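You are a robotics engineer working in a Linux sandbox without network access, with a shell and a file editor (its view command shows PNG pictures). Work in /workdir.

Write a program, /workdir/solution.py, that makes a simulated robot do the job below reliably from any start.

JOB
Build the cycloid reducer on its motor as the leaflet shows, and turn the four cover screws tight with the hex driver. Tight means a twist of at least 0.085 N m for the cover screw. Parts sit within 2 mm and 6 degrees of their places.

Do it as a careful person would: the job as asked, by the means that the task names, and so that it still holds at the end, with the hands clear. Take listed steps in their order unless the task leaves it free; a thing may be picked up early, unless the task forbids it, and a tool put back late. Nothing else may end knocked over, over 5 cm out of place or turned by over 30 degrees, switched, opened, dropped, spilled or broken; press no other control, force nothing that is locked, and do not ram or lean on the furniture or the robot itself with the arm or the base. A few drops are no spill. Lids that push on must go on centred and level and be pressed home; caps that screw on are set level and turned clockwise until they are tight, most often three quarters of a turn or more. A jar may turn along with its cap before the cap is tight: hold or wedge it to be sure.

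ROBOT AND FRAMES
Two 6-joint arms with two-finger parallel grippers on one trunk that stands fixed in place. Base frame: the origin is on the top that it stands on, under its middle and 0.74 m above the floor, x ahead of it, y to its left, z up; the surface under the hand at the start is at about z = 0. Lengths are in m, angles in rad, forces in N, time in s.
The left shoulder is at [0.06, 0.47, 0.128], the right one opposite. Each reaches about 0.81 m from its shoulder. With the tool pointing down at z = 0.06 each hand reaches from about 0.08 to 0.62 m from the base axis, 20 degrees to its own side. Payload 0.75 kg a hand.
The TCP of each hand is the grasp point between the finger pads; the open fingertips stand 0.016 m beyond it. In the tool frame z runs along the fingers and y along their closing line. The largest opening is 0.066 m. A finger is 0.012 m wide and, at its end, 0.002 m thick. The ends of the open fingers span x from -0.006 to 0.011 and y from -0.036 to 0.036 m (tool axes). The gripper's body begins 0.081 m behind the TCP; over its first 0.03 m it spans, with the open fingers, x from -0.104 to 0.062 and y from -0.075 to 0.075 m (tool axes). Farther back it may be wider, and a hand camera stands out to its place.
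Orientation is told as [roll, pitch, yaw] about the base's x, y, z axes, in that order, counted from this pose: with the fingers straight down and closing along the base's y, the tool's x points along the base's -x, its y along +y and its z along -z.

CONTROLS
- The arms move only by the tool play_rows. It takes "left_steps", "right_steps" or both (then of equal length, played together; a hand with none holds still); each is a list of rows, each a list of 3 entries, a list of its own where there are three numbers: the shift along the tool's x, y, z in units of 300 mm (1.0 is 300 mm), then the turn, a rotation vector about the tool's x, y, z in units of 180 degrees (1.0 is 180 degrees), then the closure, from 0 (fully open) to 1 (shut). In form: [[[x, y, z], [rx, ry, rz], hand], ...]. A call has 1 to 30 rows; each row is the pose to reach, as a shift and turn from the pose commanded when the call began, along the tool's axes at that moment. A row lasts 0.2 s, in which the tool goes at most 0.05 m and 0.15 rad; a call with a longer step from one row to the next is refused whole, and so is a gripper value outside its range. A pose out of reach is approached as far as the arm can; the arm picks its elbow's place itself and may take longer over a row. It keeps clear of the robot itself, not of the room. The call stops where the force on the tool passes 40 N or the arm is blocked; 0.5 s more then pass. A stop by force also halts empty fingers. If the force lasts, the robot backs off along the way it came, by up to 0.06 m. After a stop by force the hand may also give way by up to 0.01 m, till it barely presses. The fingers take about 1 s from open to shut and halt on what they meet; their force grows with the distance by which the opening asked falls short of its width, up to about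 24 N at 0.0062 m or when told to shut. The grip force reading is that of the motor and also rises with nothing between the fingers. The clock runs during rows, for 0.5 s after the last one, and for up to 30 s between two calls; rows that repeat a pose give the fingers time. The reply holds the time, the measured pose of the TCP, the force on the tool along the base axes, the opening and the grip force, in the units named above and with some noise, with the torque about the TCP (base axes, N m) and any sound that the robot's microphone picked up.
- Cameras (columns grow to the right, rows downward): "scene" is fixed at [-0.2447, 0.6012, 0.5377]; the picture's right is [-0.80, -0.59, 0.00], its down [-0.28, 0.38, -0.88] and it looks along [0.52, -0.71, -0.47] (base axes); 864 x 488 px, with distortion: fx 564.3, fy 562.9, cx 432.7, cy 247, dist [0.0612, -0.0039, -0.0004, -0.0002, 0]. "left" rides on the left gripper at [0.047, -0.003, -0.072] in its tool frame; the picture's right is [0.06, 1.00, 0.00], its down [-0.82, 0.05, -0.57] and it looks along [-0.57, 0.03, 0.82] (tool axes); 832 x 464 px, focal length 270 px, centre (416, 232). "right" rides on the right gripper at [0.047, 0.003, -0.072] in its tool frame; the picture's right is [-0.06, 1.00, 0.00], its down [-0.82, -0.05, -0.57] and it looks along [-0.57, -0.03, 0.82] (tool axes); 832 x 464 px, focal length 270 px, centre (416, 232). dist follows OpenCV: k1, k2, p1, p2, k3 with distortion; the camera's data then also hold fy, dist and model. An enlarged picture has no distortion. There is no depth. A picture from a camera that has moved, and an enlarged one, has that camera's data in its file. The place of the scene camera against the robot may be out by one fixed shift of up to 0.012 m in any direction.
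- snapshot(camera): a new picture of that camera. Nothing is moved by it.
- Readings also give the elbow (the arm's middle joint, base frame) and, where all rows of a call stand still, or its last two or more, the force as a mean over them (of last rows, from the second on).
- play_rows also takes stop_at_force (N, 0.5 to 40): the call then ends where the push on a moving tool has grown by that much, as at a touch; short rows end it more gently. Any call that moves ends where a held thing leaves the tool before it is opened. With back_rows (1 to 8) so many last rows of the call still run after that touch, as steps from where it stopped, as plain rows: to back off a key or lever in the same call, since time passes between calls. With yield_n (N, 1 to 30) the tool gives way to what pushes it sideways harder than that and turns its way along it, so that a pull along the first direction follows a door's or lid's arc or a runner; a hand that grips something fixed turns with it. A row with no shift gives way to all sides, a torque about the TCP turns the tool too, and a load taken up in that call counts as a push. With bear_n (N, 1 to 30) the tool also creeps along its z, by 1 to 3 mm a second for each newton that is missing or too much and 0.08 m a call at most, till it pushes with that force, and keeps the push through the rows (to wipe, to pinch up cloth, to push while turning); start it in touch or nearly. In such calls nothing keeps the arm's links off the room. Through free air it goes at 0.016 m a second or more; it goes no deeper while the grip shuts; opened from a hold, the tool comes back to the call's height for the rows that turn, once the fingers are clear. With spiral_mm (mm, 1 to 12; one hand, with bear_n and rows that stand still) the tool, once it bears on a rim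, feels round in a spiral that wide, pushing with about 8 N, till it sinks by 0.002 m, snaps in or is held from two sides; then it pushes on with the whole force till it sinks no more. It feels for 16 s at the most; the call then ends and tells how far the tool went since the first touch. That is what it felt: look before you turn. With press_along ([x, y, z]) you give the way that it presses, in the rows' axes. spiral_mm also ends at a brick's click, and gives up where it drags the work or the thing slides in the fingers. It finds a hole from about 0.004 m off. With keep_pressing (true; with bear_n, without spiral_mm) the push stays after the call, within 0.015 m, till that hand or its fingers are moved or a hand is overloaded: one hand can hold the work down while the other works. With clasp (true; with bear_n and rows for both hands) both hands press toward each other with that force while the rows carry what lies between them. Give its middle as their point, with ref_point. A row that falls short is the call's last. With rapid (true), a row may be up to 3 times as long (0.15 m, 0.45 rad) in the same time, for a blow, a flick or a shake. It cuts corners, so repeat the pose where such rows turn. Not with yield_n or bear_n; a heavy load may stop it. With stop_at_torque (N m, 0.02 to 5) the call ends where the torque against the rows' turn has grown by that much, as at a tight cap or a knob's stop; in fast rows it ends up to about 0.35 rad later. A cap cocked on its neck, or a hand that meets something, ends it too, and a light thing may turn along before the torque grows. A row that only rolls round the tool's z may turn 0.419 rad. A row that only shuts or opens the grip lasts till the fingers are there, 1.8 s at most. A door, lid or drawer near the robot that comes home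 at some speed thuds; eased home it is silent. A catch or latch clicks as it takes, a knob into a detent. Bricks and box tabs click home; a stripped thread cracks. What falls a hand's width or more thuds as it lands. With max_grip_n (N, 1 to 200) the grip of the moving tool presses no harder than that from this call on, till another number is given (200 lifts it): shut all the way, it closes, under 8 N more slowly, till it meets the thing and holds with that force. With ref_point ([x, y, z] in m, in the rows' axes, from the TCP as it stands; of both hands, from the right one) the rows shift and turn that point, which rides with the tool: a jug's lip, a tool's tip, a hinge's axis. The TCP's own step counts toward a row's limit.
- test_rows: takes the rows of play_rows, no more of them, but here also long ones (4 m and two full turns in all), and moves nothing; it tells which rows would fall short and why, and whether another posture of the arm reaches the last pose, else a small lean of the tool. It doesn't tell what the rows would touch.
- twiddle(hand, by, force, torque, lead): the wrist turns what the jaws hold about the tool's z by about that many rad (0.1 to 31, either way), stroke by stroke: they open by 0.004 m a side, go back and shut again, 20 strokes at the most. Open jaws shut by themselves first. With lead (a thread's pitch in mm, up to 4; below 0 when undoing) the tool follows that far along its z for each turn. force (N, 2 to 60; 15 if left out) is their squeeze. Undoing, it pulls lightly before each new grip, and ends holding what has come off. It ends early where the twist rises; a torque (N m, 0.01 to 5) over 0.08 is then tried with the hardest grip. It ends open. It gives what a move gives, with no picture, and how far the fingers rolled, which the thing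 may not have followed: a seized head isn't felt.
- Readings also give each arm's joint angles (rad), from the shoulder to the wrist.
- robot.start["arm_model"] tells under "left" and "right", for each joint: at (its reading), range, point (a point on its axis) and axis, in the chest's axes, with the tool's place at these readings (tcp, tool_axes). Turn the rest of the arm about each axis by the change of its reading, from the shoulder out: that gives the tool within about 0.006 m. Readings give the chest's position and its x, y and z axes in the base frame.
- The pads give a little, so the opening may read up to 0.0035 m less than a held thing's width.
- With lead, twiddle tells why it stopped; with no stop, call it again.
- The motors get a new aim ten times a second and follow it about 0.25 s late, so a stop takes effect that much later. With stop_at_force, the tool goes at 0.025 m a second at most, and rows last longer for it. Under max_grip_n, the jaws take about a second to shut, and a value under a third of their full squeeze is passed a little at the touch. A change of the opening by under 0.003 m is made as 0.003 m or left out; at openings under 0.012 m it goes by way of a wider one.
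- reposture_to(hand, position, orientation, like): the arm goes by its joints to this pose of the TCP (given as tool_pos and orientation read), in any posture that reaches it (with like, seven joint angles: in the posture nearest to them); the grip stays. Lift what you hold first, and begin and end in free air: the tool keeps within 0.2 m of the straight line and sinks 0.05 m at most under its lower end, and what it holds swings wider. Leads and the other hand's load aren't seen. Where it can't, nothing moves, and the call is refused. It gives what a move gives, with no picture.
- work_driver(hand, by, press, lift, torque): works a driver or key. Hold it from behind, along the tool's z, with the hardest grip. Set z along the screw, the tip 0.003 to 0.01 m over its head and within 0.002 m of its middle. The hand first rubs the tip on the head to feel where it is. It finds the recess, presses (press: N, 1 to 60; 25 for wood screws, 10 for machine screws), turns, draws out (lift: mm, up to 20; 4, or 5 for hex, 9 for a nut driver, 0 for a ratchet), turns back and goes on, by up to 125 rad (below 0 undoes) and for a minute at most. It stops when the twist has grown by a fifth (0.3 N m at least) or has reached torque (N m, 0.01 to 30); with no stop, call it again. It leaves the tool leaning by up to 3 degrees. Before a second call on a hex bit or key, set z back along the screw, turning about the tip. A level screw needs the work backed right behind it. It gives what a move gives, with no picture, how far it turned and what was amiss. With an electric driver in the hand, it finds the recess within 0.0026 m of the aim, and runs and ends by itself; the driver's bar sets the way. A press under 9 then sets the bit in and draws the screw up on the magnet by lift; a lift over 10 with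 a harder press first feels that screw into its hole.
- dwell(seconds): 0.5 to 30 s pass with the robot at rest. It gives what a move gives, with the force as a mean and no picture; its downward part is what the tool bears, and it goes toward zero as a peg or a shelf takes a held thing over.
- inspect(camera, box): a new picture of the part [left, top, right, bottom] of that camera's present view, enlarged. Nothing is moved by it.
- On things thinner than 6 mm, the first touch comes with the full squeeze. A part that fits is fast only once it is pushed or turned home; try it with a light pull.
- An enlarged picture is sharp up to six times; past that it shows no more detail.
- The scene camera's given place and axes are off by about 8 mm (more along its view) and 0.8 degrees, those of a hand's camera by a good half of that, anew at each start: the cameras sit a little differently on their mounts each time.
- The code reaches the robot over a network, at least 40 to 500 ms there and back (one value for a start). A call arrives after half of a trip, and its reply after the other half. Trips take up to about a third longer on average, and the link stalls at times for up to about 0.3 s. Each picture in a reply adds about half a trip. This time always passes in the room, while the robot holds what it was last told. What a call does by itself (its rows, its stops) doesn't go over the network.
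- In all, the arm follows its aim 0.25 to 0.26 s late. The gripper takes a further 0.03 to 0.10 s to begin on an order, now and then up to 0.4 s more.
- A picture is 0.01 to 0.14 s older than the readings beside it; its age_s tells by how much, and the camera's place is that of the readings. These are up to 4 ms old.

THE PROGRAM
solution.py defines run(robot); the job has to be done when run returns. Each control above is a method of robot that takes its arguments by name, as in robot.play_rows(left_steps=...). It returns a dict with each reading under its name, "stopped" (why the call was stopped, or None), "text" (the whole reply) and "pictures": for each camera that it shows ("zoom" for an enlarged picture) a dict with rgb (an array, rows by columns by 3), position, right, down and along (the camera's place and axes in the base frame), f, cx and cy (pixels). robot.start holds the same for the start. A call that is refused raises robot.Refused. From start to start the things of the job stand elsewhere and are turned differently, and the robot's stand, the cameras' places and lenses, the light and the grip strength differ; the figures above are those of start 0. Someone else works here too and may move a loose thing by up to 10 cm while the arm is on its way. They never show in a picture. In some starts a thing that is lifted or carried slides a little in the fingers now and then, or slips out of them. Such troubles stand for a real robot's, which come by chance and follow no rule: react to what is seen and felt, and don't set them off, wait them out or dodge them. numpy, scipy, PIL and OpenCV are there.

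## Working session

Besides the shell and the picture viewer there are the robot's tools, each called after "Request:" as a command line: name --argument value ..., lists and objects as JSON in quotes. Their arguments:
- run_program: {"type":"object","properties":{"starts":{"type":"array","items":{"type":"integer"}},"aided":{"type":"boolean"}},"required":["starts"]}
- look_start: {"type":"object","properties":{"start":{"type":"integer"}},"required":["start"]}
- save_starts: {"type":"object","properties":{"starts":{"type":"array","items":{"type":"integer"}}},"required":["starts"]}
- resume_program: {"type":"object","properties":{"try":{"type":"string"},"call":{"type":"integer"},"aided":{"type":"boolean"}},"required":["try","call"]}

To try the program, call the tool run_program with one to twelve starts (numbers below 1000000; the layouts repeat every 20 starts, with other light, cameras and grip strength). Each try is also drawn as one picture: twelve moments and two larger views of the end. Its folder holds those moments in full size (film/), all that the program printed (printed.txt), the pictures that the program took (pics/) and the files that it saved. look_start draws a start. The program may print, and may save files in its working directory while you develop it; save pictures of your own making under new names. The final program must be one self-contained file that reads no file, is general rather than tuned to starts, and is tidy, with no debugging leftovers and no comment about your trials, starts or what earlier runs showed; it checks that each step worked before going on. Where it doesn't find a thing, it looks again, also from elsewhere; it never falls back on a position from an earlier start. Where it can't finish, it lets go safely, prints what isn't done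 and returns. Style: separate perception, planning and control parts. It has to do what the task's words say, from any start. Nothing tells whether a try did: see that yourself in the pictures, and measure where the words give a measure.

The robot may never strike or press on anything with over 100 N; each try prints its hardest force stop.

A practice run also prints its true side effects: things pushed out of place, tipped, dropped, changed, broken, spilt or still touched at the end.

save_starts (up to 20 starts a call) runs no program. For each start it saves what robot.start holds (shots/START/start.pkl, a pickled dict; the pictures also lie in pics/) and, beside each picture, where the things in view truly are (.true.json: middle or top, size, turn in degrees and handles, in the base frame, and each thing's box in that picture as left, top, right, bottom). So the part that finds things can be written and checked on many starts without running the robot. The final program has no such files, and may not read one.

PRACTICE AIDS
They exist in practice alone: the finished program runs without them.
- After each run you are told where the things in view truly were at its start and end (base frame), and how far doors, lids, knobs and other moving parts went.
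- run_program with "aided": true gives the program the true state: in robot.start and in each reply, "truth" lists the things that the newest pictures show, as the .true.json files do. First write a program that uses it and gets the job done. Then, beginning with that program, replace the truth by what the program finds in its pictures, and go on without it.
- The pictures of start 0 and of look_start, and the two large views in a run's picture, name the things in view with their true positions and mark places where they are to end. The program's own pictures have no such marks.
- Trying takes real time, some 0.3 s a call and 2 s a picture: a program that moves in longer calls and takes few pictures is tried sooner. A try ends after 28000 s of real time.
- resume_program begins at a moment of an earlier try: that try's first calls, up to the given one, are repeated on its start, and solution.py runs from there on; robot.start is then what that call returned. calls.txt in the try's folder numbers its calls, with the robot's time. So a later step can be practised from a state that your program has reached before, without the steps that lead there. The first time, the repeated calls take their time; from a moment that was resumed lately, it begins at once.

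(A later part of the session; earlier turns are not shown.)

```bash
cd /workdir; ls; wc -l src/*.py; cat src/a_math.py src/b_vision.py
```

```text
__pycache__
an1.py
ba0.py
build.py
devlib.py
dv.py
exp.py
g2.py
g_finger.py
g_finger2.py
g_motor.py
geo.py
montage.py
pics
runs
s1.py
s2.py
s3.py
s4.py
s5.py
s6.py
shots
sol.py
solution.py
src
start0
t1.py
t2.py
t3.py
v
  108 src/a_math.py
  246 src/b_vision.py
   26 src/c_parts.py
  147 src/c_spot.py
   61 src/d_chain.py
   42 src/d_chain2.py
  630 total
import functools
import math

import cv2
import numpy as np
from scipy.ndimage import gaussian_filter1d
from scipy.spatial.transform import Rotation

# ======================================================================================
# Geometry.  A pose is a 4 x 4 matrix; lengths are in m and angles in rad.
# ======================================================================================

MM = 0.001
DEG = math.pi / 180
UP = np.array([0.0, 0.0, 1.0])
FINGERS_DOWN = np.diag([-1.0, 1.0, -1.0])


def rot(vector):
    return cv2.Rodrigues(np.asarray(vector, float))[0]


def rot_vector(matrix):
    return Rotation.from_matrix(matrix).as_rotvec()


def rot_y(angle):
    c, s = math.cos(angle), math.sin(angle)
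    return np.array([[c, 0, s], [0, 1, 0], [-s, 0, c]])


def rot_z(angle):
    c, s = math.cos(angle), math.sin(angle)
    return np.array([[c, -s, 0], [s, c, 0], [0, 0, 1]])


def pose(position=(0, 0, 0), rotation=None):
    matrix = np.eye(4)
    matrix[:3, 3] = position
    if rotation is not None:
        matrix[:3, :3] = rotation
    return matrix


def inverse(matrix):
    return pose(-matrix[:3, :3].T @ matrix[:3, 3], matrix[:3, :3].T)


def apply(matrix, points):
    return np.asarray(points, float) @ matrix[:3, :3].T + matrix[:3, 3]


def shifted(matrix, shift):
    return pose(matrix[:3, 3] + shift, matrix[:3, :3])


def twist_pose(twist):
    return pose(twist[:3], rot(twist[3:]))


def pose_twist(matrix):
    return np.r_[matrix[:3, 3], rot_vector(matrix[:3, :3])]


def difference(goal, start):
    """Shift and turn from one pose to another, along the axes of the frame they are given in."""
    return np.r_[goal[:3, 3] - start[:3, 3], rot_vector(goal[:3, :3] @ start[:3, :3].T)]


def between(start, goal, share):
    step = difference(goal, start) * share
    return pose(start[:3, 3] + step[:3], rot(step[3:]) @ start[:3, :3])


def norm(vector):
    return float(np.linalg.norm(vector))


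def unit(vector):
    return np.asarray(vector, float) / max(norm(vector), 1e-12)


def wrap(angle, period=2 * math.pi):
    return (angle + period / 2) % period - period / 2


def heading(vector):
    return math.atan2(vector[1], vector[0])


def level(angle):
    return np.array([math.cos(angle), math.sin(angle), 0.0])


def angle_between(a, b):
    return math.atan2(norm(np.cross(a, b)), float(np.dot(a, b)))


def turn_onto(a, b):
    """The smallest rotation that takes direction a to direction b."""
    return rot(unit(np.cross(a, b)) * angle_between(a, b))


def hand_rotation(yaw, pitch=0.0):
    """Fingers down, leaning by pitch about their closing line, then turned by yaw."""
    return rot_z(yaw) @ rot_y(pitch) @ FINGERS_DOWN


# ======================================================================================
# Perception: pictures, edge models and their fit
# ======================================================================================


class View:
    """One picture, with the pose of its camera (x right, y down, z along the view)."""

    def __init__(self, picture):
        self.rgb = picture["rgb"]
        self.height, self.width = self.rgb.shape[:2]
        self.f = float(picture["f"])
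        self.middle = np.array([picture["cx"], picture["cy"]], float)
        left, _, right = np.linalg.svd(np.column_stack([picture[k] for k in ("right", "down", "along")]))
        self.camera = pose(picture["position"], left @ right)
        self.blocked = np.zeros((self.height, self.width), np.uint8)
        self._blurred = {}

    def pixels(self, in_camera):
        return self.middle + self.f * in_camera[..., :2] / np.maximum(in_camera[..., 2:], 1e-4)

    def project(self, points):
        return self.pixels(apply(inverse(self.camera), points))

    def ray(self, pixels):
        flat = (np.asarray(pixels, float) - self.middle) / self.f
        return np.concatenate([flat, np.ones_like(flat[..., :1])], -1) @ self.camera[:3, :3].T

    def on_level(self, pixels, height):
        """Where the rays through pixels meet the level plane at this height."""
        ray, eye = self.ray(pixels), self.camera[:3, 3]
        return eye + ray * (height - eye[2]) / np.minimum(ray[..., 2:], -1e-3)

    def shows(self, pixels, margin=3):
        x, y = np.atleast_2d(pixels).T
        inside = (x > margin) & (x < self.width - margin) & (y > margin) & (y < self.height - margin)
        inside[inside] = self.blocked[y[inside].astype(int), x[inside].astype(int)] == 0
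        return inside

    def block(self, pixels, grow=0):
        """Leaves the convex hull of these pixels out of all fits."""
        hull = cv2.convexHull(np.clip(pixels, -2e4, 2e4).astype(np.int32))
        cv2.fillConvexPoly(self.blocked, hull, 1)
        if grow >= 1:
            cv2.polylines(self.blocked, [hull], True, 1, int(2 * grow))

    def blurred(self, sigma):
        key = round(2 * math.log2(sigma))
        if key not in self._blurred:
            tone = np.sqrt(self.rgb.astype(np.float32) + 12) * 22
            self._blurred[key] = cv2.GaussianBlur(tone, (0, 0), 2 ** (key / 2))
        return self._blurred[key]

    def sample(self, pixels, sigma=0.7):
        at = (pixels - 0.5).astype(np.float32)
        return cv2.remap(self.blurred(sigma), at[..., 0], at[..., 1], cv2.INTER_LINEAR, borderMode=cv2.BORDER_REPLICATE)


class Shape:
    """The edges of a thing in its own frame, and upright cylinders that may hide them.  Given in mm."""

    def __init__(self, spacing=1.0):
        self.spacing = spacing
        self.points, self.tangents = np.zeros((0, 3)), np.zeros((0, 3))
        self.walls, self.solids = [], []

    def path(self, corners):
        corners = np.asarray(corners, float)
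        run = np.r_[0, np.cumsum(np.linalg.norm(np.diff(corners, axis=0), axis=1))]
        count = max(2, round(run[-1] / self.spacing))
        at = (np.arange(count) + 0.5) * run[-1] / count
        points, ahead, behind = (np.column_stack([np.interp(at + step, run, c) for c in corners.T])
                                 for step in (0, 0.2, -0.2))
        self.points = np.vstack([self.points, points * MM])
        self.tangents = np.vstack([self.tangents, (ahead - behind) / 0.4])
        return self

    def ring(self, radius, z, at=(0, 0), arc=(0, 2 * math.pi)):
        angles = np.linspace(*arc, 121)
        return self.path(np.column_stack([at[0] + radius * np.cos(angles), at[1] + radius * np.sin(angles),
                                          np.full(121, z)]))

    def solid(self, radius, low, high, at=(0, 0)):
        self.solids.append(np.array([*at, radius, low, high]) * MM)
        return self

    def cylinder(self, radius, low, high, at=(0, 0)):
        self.walls.append(np.array([*at, radius, low, high]) * MM)
        return self.solid(radius, low, high, at)

    def add(self, other, placement):
        """Takes in another shape that stands upright at this pose."""
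        self.points = np.vstack([self.points, apply(placement, other.points)])
        self.tangents = np.vstack([self.tangents, other.tangents @ placement[:3, :3].T])
        for mine, theirs in ((self.walls, other.walls), (self.solids, other.solids)):
            for x, y, radius, low, high in theirs:
                foot = apply(placement, [x, y, low])
                mine.append(np.array([foot[0], foot[1], radius, foot[2], foot[2] + high - low]))
        return self

    def hides(self, points, eye):
        if not self.solids or not len(points):
            return np.zeros(len(points), bool)
        x, y, radius, low, high = np.array(self.solids).T[:, :, None]
        slack = 0.1 * MM
        way = eye - points
        rise = np.where(np.abs(way[:, 2]) < 1e-9, 1e-9, way[:, 2])
        a, b = (low + slack - points[:, 2]) / rise, (high - slack - points[:, 2]) / rise
        enter, leave = np.maximum(np.minimum(a, b), 0), np.minimum(np.maximum(a, b), 1)
        dx, dy = points[:, 0] - x, points[:, 1] - y
        nearest = -(dx * way[:, 0] + dy * way[:, 1]) / (way[:, 0] ** 2 + way[:, 1] ** 2 + 1e-12)
        nearest = np.minimum(np.maximum(nearest, enter), leave)
        gap = np.hypot(dx + nearest * way[:, 0], dy + nearest * way[:, 1])
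        return ((leave > enter) & (gap < radius - slack)).any(0)

    def edges(self, eye):
        """Points and tangents of the edges and outlines that an eye at this place can see."""
        points, tangents = [self.points], [self.tangents]
        for x, y, radius, low, high in self.walls:
            way = eye[:2] - (x, y)
            if norm(way) > 1.5 * radius:
                heights = np.arange(low + 0.7 * MM, high - 0.4 * MM, self.spacing * MM)
                for side in (-1, 1):
                    rim = (x, y, 0) + radius * level(heading(way) + side * math.acos(radius / norm(way)))
                    points.append(rim + heights[:, None] * UP)
                    tangents.append(np.tile(UP, (len(heights), 1)))
        points, tangents = np.vstack(points), np.vstack(tangents)
        seen = ~self.hides(points, eye)
        return points[seen], tangents[seen]


def visible_edges(view, shape, placement):
    """The shape's edge points that the view shows, with their pixels and normals."""
    local = inverse(view.camera) @ placement
    points, tangents = shape.edges(inverse(local)[:3, 3])
    pixels = view.pixels(apply(local, points))
    seen = view.shows(pixels) & (apply(local, points)[:, 2] > 0.02)
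    points, pixels = points[seen], pixels[seen]
    along = view.pixels(apply(local, points + 0.1 * MM * tangents[seen])) - pixels
    along /= np.linalg.norm(along, axis=1, keepdims=True) + 1e-12
    return points, pixels, along[:, ::-1] * (-1, 1)


def nearest_edges(view, pixels, normals, reach):
    """For each pixel, how far along its normal the likeliest edge lies (nan where there is none)."""
    step = max(0.7, reach / 5)
    offsets = np.arange(-7, 8) * step
    line = pixels[:, None] + offsets[:, None] * normals[:, None]
    along = (normals[:, ::-1] * (-1.5, 1.5))[:, None]
    profile = sum(view.sample(line + k * along, step) for k in (-1, 0, 1)) / 3
    slope = np.linalg.norm(profile[:, 2:] - profile[:, :-2], axis=2)
    before, here, after = slope[:, :-2], slope[:, 1:-1], slope[:, 2:]
    offsets = offsets[2:-2]
    peak = (here >= before) & (here > after) & (here > 5)
    merit = peak * np.sqrt(here) * np.exp(-(offsets / reach) ** 2)
    pick = np.arange(len(pixels)), merit.argmax(1)
    fine = 0.5 * (before[pick] - after[pick]) / np.minimum(before[pick] - 2 * here[pick] + after[pick], -1e-6)
    return np.where(merit[pick] > 0, offsets[pick[1]] + step * fine, np.nan)


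class Fit:
    """A fitted pose, the share of its edges that were found, and the information in it (own frame)."""

    def __init__(self, placement, share=0.0, count=0, information=None):
        self.pose, self.share, self.count = placement, share, count
        self.information = np.zeros((6, 6)) if information is None else information


def fit_edges(views, shape, start, spread, reaches=(2.0, 1.4, 1.0, 0.7, 0.5, 0.35, 0.3), prior=None):
    """Moves the shape from start till its edges lie on those in the views.

    spread tells how far each of its three shifts and three turns may stray from the prior pose;
    reaches are the distances (mm) over which the edges are sought, round by round.
    """
    placement, prior = start, start if prior is None else prior
    stiffness = np.diag(1 / np.square(spread))
    for reach in reaches:
        rows, gaps, noises, count = [], [], [], 0
        for view in views:
            points, pixels, normals = visible_edges(view, shape, placement)
            if not len(points):
                continue
            local = inverse(view.camera) @ placement
            in_camera = apply(local, points)
            per_mm = view.f * MM / np.median(in_camera[:, 2])
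            found = nearest_edges(view, pixels, normals, max(reach * per_mm, 1.6))
            slant = -(normals * in_camera[:, :2]).sum(1) / in_camera[:, 2]
            pull = (np.column_stack([normals, slant]) * view.f / in_camera[:, 2:]) @ local[:3, :3]
            keep = ~np.isnan(found)
            rows.append(np.hstack([pull, np.cross(points, pull)])[keep])
            gaps.append(found[keep])
            noises.append(np.full(keep.sum(), max(reach * per_mm / 3.5, 0.45)))
            count += len(points)
        if sum(map(len, gaps)) < 10:
            return Fit(placement)
        noise = np.concatenate(noises)
        rows, gaps = np.vstack(rows) / noise[:, None], np.concatenate(gaps) / noise
        strayed, step = pose_twist(inverse(prior) @ placement), np.zeros(6)
        for width in (3.0, 2.0, 1.5, 1.0, 1.0, 1.0):
            weight = 0.15 / (1 + ((gaps - rows @ step) / width) ** 2)
            information = rows.T @ (rows * weight[:, None])
            step = np.linalg.solve(information + stiffness, rows.T @ (weight * gaps) - stiffness @ strayed)
        placement = placement @ twist_pose(step)
    return Fit(placement, float((np.abs(gaps - rows @ step) < 1.6).sum() / count), count, information)


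def search_edges(view, shape, guesses, reach, grain=1.0 * MM, keep=3):
    """The best few poses among the guesses, each slid across the view by up to reach."""
    eye = view.camera[:3, 3]
    depth = apply(inverse(view.camera), guesses[0][:3, 3])[2]
    shrink = max(1.0, grain * view.f / depth)
    size = round(view.width / shrink), round(view.height / shrink)
    small = cv2.resize(view.blurred(0.7), size, interpolation=cv2.INTER_AREA)
    gx, gy = (cv2.Sobel(small, cv2.CV_32F, *order) / 4 for order in ((1, 0), (0, 1)))
    free = cv2.resize(view.blocked, size, interpolation=cv2.INTER_NEAREST) == 0
    slope = np.sqrt((gx * gx + gy * gy).sum(2))
    strength = slope / (slope + 12) * free
    doubled = np.arctan2(2 * (gx * gy).sum(2), (gx * gx - gy * gy).sum(2))
    span = max(1, round(reach * view.f / depth / shrink))
    maps = [np.pad(cv2.GaussianBlur(strength * np.cos(doubled - k * math.pi / 4), (0, 0), 0.7), span)
            for k in range(8)]
    results = []
    for guess in guesses:
        _, pixels, normals = visible_edges(view, shape, guess)
        stride = max(1, len(pixels) // 400)
        cells = (pixels[::stride] * size / (view.width, view.height)).astype(int)
        kinds = np.round(np.arctan2(normals[::stride, 1], normals[::stride, 0]) / (math.pi / 8)).astype(int) % 8
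        score = np.zeros((2 * span + 1, 2 * span + 1), np.float32)
        for (x, y), kind in zip(cells, kinds):
            score += maps[kind][y:y + 2 * span + 1, x:x + 2 * span + 1]
        for _ in range(2):
            y, x = np.unravel_index(score.argmax(), score.shape)
            old = view.project(guess[:3, 3])
            swing = turn_onto(view.ray(old), view.ray(old + (np.array([x, y]) - span) * shrink))
            results.append((score[y, x] / (len(cells) + 20), pose(eye + swing @ (guess[:3, 3] - eye), guess[:3, :3])))
            score[max(0, y - 2):y + 3, max(0, x - 2):x + 3] = -np.inf
    return [placement for _, placement in sorted(results, key=lambda item: -item[0])[:keep]]


def locate(views, shape, guesses, reach, spread, grain=1.0 * MM, keep=3):
    """Searches round the guesses in the first view and returns the best fit to all views."""
    starts = search_edges(views[0], shape, guesses, reach, grain, keep)
    reaches = np.geomspace(2.5 * grain / MM, 0.3, 8)
    return max((fit_edges(views, shape, start, spread, reaches) for start in starts), key=lambda fit: fit.share)
```

```bash
cd /workdir; cat src/c_parts.py src/c_spot.py src/d_chain.py src/d_chain2.py; cat build.py
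```

```text
# ======================================================================================
# Perception: the parts of the kit.  The motor's frame lies on its plate, x toward the first pin.
# ======================================================================================

PLATE_HEIGHT = 0.060
PINS = [44 * level(k * 2 * math.pi / 7)[:2] for k in range(7)]
POSTS = [np.array([52.0 * a, 52.0 * b]) for a, b in ((1, 1), (-1, 1), (-1, -1), (1, -1))]


def motor_shape(bare_pins=range(7), bare_shaft=True, bare_posts=True):
    shape = Shape(1.3)
    for turn in range(4):
        shape.path(np.array([[62.75, -44, 0], [62.75, 44, 0]]) @ rot_z(turn * math.pi / 2))
    for k, at in enumerate(PINS):
        if k in bare_pins:
            shape.ring(3, 0, at).cylinder(3, 0, 20, at)
        shape.ring(3, 20, at).ring(2, 21, at).solid(2, 19, 21, at)
    for at in POSTS:
        shape.cylinder(9, 0, 25.6, at)
        if bare_posts:
            shape.ring(9, 25.6, at).ring(6.25, 28, at).ring(4.1, 29, at).ring(3.1, 28, at).solid(6.25, 25, 28, at)
    if bare_shaft:
        shape.cylinder(3, 16, 26).ring(3, 26).ring(2, 27).solid(4, 0, 16)
    return shape


# ======================================================================================
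# Perception: the own fingers, and things on the bench by their colours
# ======================================================================================


def finger_outline(opening):
    """For each finger (mm, hand frame): outer root, outer tip, the two inner tips, inner root."""
    corners = np.array([[13.4, 12.9, -8.0], [8.6, 1.5, 17.0], [8.6, 0, 17.0], [-1.25, -0.1, 16.7], [-14.1, 3.5, -18.3]])
    return [(corners + (0, opening / 2 / MM, 0)) * (1, side, 1) for side in (-1, 1)]


def finger_shape(opening):
    shape = Shape(0.8)
    for outer_root, outer_tip, front, back, inner_root in finger_outline(opening):
        for a, b in ((outer_tip, outer_root), (front, back), (back, inner_root)):
            shape.path([a + 0.5 * unit(b - a), b - 0.5 * unit(b - a)])
    return shape


def block_fingers(view, hand, opening):
    for outer_root, outer_tip, front, back, inner_root in finger_outline(opening):
        shoulder = outer_tip + 0.6 * (outer_root - outer_tip)
        root = back + 2.1 * (inner_root - back)
        outward = (0, math.copysign(250, root[1]), 0)
        corners = np.array([shoulder + outward, shoulder, outer_tip, front, back, root, root + outward])
        view.block(view.project(apply(hand, corners * MM)), grow=view.f / 130)


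def colour_masks(view):
    """Which pixels have which colour, judged against the bench's green."""
    tone = np.log(cv2.GaussianBlur(view.rgb.astype(np.float32), (0, 0), 0.8) + 8)
    red, blue, light = tone[..., 0] - tone[..., 1], tone[..., 2] - tone[..., 1], tone[..., 1]
    green = (np.abs(red + blue + 0.26) < 0.13) & (np.abs(red - blue) < 0.22) & (light > 4.3) & (view.blocked == 0)
    bench = [np.median(c[green]) for c in (red, blue, light)] if green.mean() > 0.02 else [-0.12, -0.12, 5.1]
    red, blue, light = red - bench[0], blue - bench[1], light - bench[2]
    hue, chroma = np.degrees(np.arctan2(blue, red)), np.hypot(red, blue)
    masks = {
        "bench": (red + blue < 0.13) & (chroma < 0.2) & (light > -0.9),
        "brass": (np.abs(hue + 73) < 18) & (chroma > 0.35),
        "orange": (np.abs(hue + 40) < 15) & (chroma > 0.5),
        "red": (np.abs(hue + 2) < 18) & (chroma > 0.6),
        "blue": (np.abs(hue - 138) < 25) & (chroma > 0.4),
        "black": (light < -0.85) & (chroma < 0.45),
        "pale": (red + blue > 0.14) & (chroma < 0.4) & (light > -0.5),
    }
    masks.update(grey=~masks["bench"] & (chroma < 0.4), ground=masks["bench"] | masks["brass"], dull=~masks["pale"])
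    return {name: mask.astype(np.float32) for name, mask in masks.items()}


def annulus(inner, outer):
    return lambda x, y: (np.hypot(x, y) >= inner) & (np.hypot(x, y) <= outer)


def oblong(low, high, half):
    return lambda x, y: (x >= low) & (x <= high) & (np.abs(y) <= half)


def frame(inside, outside):
    return lambda x, y: outside(x, y) & ~inside(x, y)


def cross(reach, half):
    return lambda x, y: annulus(25, reach)(x, y) & (np.abs(np.abs(x) - np.abs(y)) < half * math.sqrt(2))


def screw_patch(x, y):
    return oblong(-11, 5, 2.3)(x, y) | oblong(5, 10.5, 4.3)(x, y)


# kind: half its size and the grain (mm), the turns to try, the least score, and its patches,
# each with colour, height (mm), region and weight.
PATTERNS = {
    "roller": (17, 1.0, [0], 0.45, [("brass", 16, annulus(4.0, 6.3), 1), ("bench", 8, annulus(12, 16), 1.5)]),
    "cam": (22, 1.5, [0], 0.45, [("red", 17, annulus(7, 11), 1), ("ground", 8, annulus(17, 21), 1)]),
    "disc": (50, 3.0, [0], 0.4, [("orange", 8, annulus(0, 38), 1), ("ground", 4, annulus(43, 49), 0.5)]),
    "flange": (46, 2.0, [0], 0.55, [("black", 16, annulus(0, 28), 2), ("ground", 16, annulus(36, 45), 1)]),
    "bearing": (32, 1.5, [0], 0.4, [("grey", 12, annulus(13, 20), 1), ("ground", 6, annulus(26, 31), 1.5),
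                                    ("bench", 6, annulus(0, 7), 0.3)]),
    "cover": (84, 3.0, np.arange(0, 90, 6), 0.5, [("blue", 5, cross(80, 8), 1), ("blue", 15, annulus(21, 26), 0.3)]),
    "screw": (20, 1.0, np.arange(0, 360, 15), 0.5,
              [("black", 4, screw_patch, 1), ("ground", 4, frame(oblong(-14, 14, 7), oblong(-18, 18, 11)), 2),
               ("ground", 4, frame(oblong(-11, 2, 4.2), oblong(-11, 2, 6.5)), 0.4)]),
    "driver": (26, 2.0, [0], 0.6, [("red", 128, annulus(8, 13), 1), ("ground", 128, annulus(20, 25), 0.15)]),
    "rack": (93, 3.0, np.arange(0, 180, 5), 0.55,
             [("brass", 20, oblong(-72, 72, 10), 1), ("bench", 10, frame(oblong(-90, 90, 20), oblong(-90, 90, 28)), 0.3)]),
    "motor": (104, 4.0, np.arange(0, 90, 10), 0.4, [("pale", 60, oblong(-60, 60, 60), 1), ("dull", 60, annulus(92, 104), 2)]),
}


def level_map(view, image, height, corner, grain, cells):
    """The image as it lies on a level plane; rows run along y and columns along x."""
    to_world = np.array([[grain, 0, corner[0]], [0, grain, corner[1]], [0, 0, height], [0, 0, 1]])
    lens = np.array([[view.f, 0, view.middle[0] - 0.5], [0, view.f, view.middle[1] - 0.5], [0, 0, 1]])
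    to_image = lens @ inverse(view.camera)[:3] @ to_world
    flat = cv2.warpPerspective(image, to_image, cells, flags=cv2.INTER_LINEAR | cv2.WARP_INVERSE_MAP)
    ahead = to_image[2, 0] * np.arange(cells[0]) + to_image[2, 1] * np.arange(cells[1])[:, None] + to_image[2, 2]
    return flat * (ahead > 0).astype(np.float32)


@functools.cache
def stencils(kind):
    """For each patch of a pattern, its kernels at all the turns."""
    half, grain, turns, _, patches = PATTERNS[kind]
    x, y = np.meshgrid(*[np.arange(-round(half / grain), round(half / grain) + 1) * grain] * 2)
    cos, sin = (f(np.radians(turns))[:, None, None] for f in (np.cos, np.sin))
    regions = [region(x * cos + y * sin, y * cos - x * sin) for _, _, region, _ in patches]
    return [(region / region.sum((1, 2), keepdims=True)).astype(np.float32) for region in regions]


def pattern_score(kind, maps, kernels):
    score = 1
    for layers, kernel, (_, _, _, weight) in zip(maps, kernels, PATTERNS[kind][4]):
        hits, shown = (cv2.filter2D(layer, -1, kernel, borderType=cv2.BORDER_CONSTANT) for layer in layers)
        score = score * np.maximum(hits / np.maximum(shown, 0.8), 0) ** weight
    return score


def spot(view, masks, kind):
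    """Places on the bench that look like this kind of thing, as (score, pose), the best first."""
    half, grain, turns, least, patches = PATTERNS[kind]
    eye, size = view.camera[:3, 3], round(half / grain)
    border = view.on_level([(x, y) for x in (0, view.width) for y in (0, view.height)], 0.0)[:, :2]
    corner = np.maximum(border.min(0) - half * MM, eye[:2] - 0.1 - 0.8 * eye[2])
    far = np.minimum(border.max(0) + half * MM, eye[:2] + 0.1 + 0.8 * eye[2])
    cells = tuple(np.maximum((far - corner) / (grain * MM), 4).astype(int).tolist())
    free = (view.blocked == 0).astype(np.float32)
    maps = [[level_map(view, image, height * MM, corner, grain * MM, cells) for image in (masks[colour] * free, free)]
            for colour, height, _, _ in patches]
    kernels = [kernel.mean(0) for kernel in stencils(kind)]
    rough = pattern_score(kind, maps, kernels)
    found = []
    for _ in range(12):
        row, column = np.unravel_index(rough.argmax(), rough.shape)
        if rough[row, column] < least * (0.4 if len(turns) > 1 else 1):
            break
        cv2.circle(rough, (int(column), int(row)), size, 0, -1)
        span = round(1.4 * size)
        top, left = max(0, row - span), max(0, column - span)
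        near = [[layer[top:row + span, left:column + span] for layer in layers] for layers in maps]
        scores = np.array([pattern_score(kind, near, kernels) for kernels in zip(*stencils(kind))])
        turn, row, column = np.unravel_index(scores.argmax(), scores.shape)
        place = pose([*(corner + np.array([left + column, top + row]) * grain * MM), 0], rot_z(turns[turn] * DEG))
        if scores.max() > least and all(norm(place[:2, 3] - other[:2, 3]) > 0.6 * half * MM for _, other in found):
            found.append((float(scores.max()), place))
    return sorted(found, key=lambda item: -item[0])


# ======================================================================================
# Planning: the arm's chain of joints
# ======================================================================================


class Chain:
    """Base, shoulder, elbow, forearm roll, wrist pitch and spin, signed as they are read."""

    UPPER, FORE, HAND, BEND = 0.30585, 0.30, 0.1997, 0.196
    LOW = np.array([-3.054, -1.815, 0.035, -3.054, -1.833, -3.054])
    HIGH = np.array([3.054, 1.222, 3.107, 3.054, 2.199, 3.054])

    def __init__(self, side):
        self.outward = 1 if side == "left" else -1
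        self.shoulder = np.array([0.06, 0.47 * self.outward, 0.128])
        self.signs = np.array([-self.outward, 1, 1, -self.outward, 1, -self.outward])
        self.offsets, self.tip = np.zeros(6), np.zeros(6)

    def frames(self, angles):
        """The hand's pose, and a point on each joint's axis with the direction of that axis."""
        q = np.asarray(angles) * self.signs
        base = rot_z(q[0])
        fore = base @ rot_y(q[1] + q[2])
        rolled = fore @ rot_z(q[3])
        hand = rolled @ rot_y(q[4]) @ rot_z(q[5])
        elbow = self.shoulder + self.UPPER * (base @ rot_y(q[1] + self.BEND))[:, 2]
        wrist = elbow + self.FORE * fore[:, 2]
        points = np.array([self.shoulder, self.shoulder, elbow, wrist, wrist, wrist])
        axes = np.array([UP, base[:, 1], base[:, 1], fore[:, 2], rolled[:, 1], hand[:, 2]]) * self.signs[:, None]
        return pose(wrist + self.HAND * hand[:, 2], hand), points, axes

    def hand(self, angles):
        return self.frames(angles)[0]

    def jacobian(self, angles):
        hand, points, axes = self.frames(angles)
        return np.vstack([np.cross(axes, hand[:3, 3] - points).T, axes.T])

    def angles(self, hand):
        """The joint angles for a pose of the hand, elbow up; None beyond the arm's length."""
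        wrist = hand[:3, 3] - self.HAND * hand[:3, 2] - self.shoulder
        bend = (wrist @ wrist - self.UPPER ** 2 - self.FORE ** 2) / (2 * self.UPPER * self.FORE)
        if abs(bend) >= 1:
            return None
        bend, base = math.acos(bend), heading(wrist)
        lean = math.atan2(math.hypot(*wrist[:2]), wrist[2])
        lean -= math.atan2(self.FORE * math.sin(bend), self.UPPER + self.FORE * math.cos(bend))
        rest = (rot_z(base) @ rot_y(lean + bend)).T @ hand[:3, :3]
        return self.signs * [base, lean - self.BEND, bend + self.BEND, math.atan2(rest[1, 2], rest[0, 2]),
                             math.acos(min(1.0, rest[2, 2])), math.atan2(rest[2, 1], -rest[2, 0])]

    def true_hand(self, angles):
        """Where the fingers really are at these readings."""
        return self.hand(angles + self.offsets) @ twist_pose(self.tip)

    def reach(self, hand):
        """The readings at which the fingers really have this pose; None where they can't."""
        angles = self.angles(hand @ inverse(twist_pose(self.tip)))
        return None if angles is None else angles - self.offsets


class Calibration:
    """Finds both arms' joint offsets, and the motor's place, from the views that they had of it."""

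    ARM_SPREAD = np.r_[1.5, 1.5, 2.0, 3.0, 3.0, 4.0] * DEG, np.r_[[0.7 * MM] * 3, [0.25 * DEG] * 3]
    VIEW_SPREAD = np.r_[[0.25 * MM] * 3, [0.1 * DEG] * 3]

    def __init__(self, chains):
        self.chains, self.sightings, self.motor = chains, [], None

    def add(self, chain, angles, fit):
        """Takes in a fit of the motor that was made with the arm at these angles."""
        if self.motor is None:
            self.motor = pose([*fit.pose[:2, 3], PLATE_HEIGHT], rot_z(heading(fit.pose[:3, 0])))
        spread = np.linalg.inv(fit.information + np.eye(6)) + np.diag(self.VIEW_SPREAD ** 2)
        self.sightings.append((chain, angles, inverse(chain.true_hand(angles)) @ fit.pose, np.linalg.inv(spread)))
        for width in (1e4, 100, 30, 12):
            self.refine(width)

    def refine(self, width):
        stiffness = np.r_[np.tile(np.concatenate(self.ARM_SPREAD) ** -2.0, 2), 1, 1, 1]
        values = np.concatenate([np.r_[chain.offsets, chain.tip] for chain in self.chains] + [np.zeros(3)])
        matrix, pull = np.diag(stiffness), stiffness * values
        turn = self.motor[:3, :3]
        for chain, angles, in_hand, information in self.sightings:
            hand, points, axes = chain.frames(angles + chain.offsets)
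            seen = chain.true_hand(angles) @ in_hand
            miss = pose_twist(inverse(self.motor) @ seen)
            points, axes = np.vstack([points, [hand[:3, 3]] * 3]), np.vstack([axes, hand[:3, :3].T])
            turns = np.hstack([np.cross(axes, seen[:3, 3] - points) @ turn, axes @ turn])
            shifts = np.hstack([hand[:3, :3].T @ turn, np.zeros((3, 3))])
            rows, first = np.zeros((27, 6)), 12 * self.chains.index(chain)
            rows[first:first + 12] = np.vstack([turns[:6], shifts, turns[6:]])
            rows[24:] = -np.eye(6)[[0, 1, 5]]
            weighted = rows @ information / (1 + miss @ information @ miss / width)
            matrix += weighted @ rows.T
            pull += weighted @ miss
        values -= np.linalg.solve(matrix, pull)
        for index, chain in enumerate(self.chains):
            chain.offsets, chain.tip = values[12 * index:12 * index + 12].reshape(2, 6)
        self.motor = self.motor @ pose([*values[24:26], 0], rot_z(values[26]))


import glob,sys
src=''.join(open(f).read() for f in sorted(glob.glob('/workdir/src/*.py')))
open('/workdir/sol.py','w').write(src.rstrip()+'\n')
```

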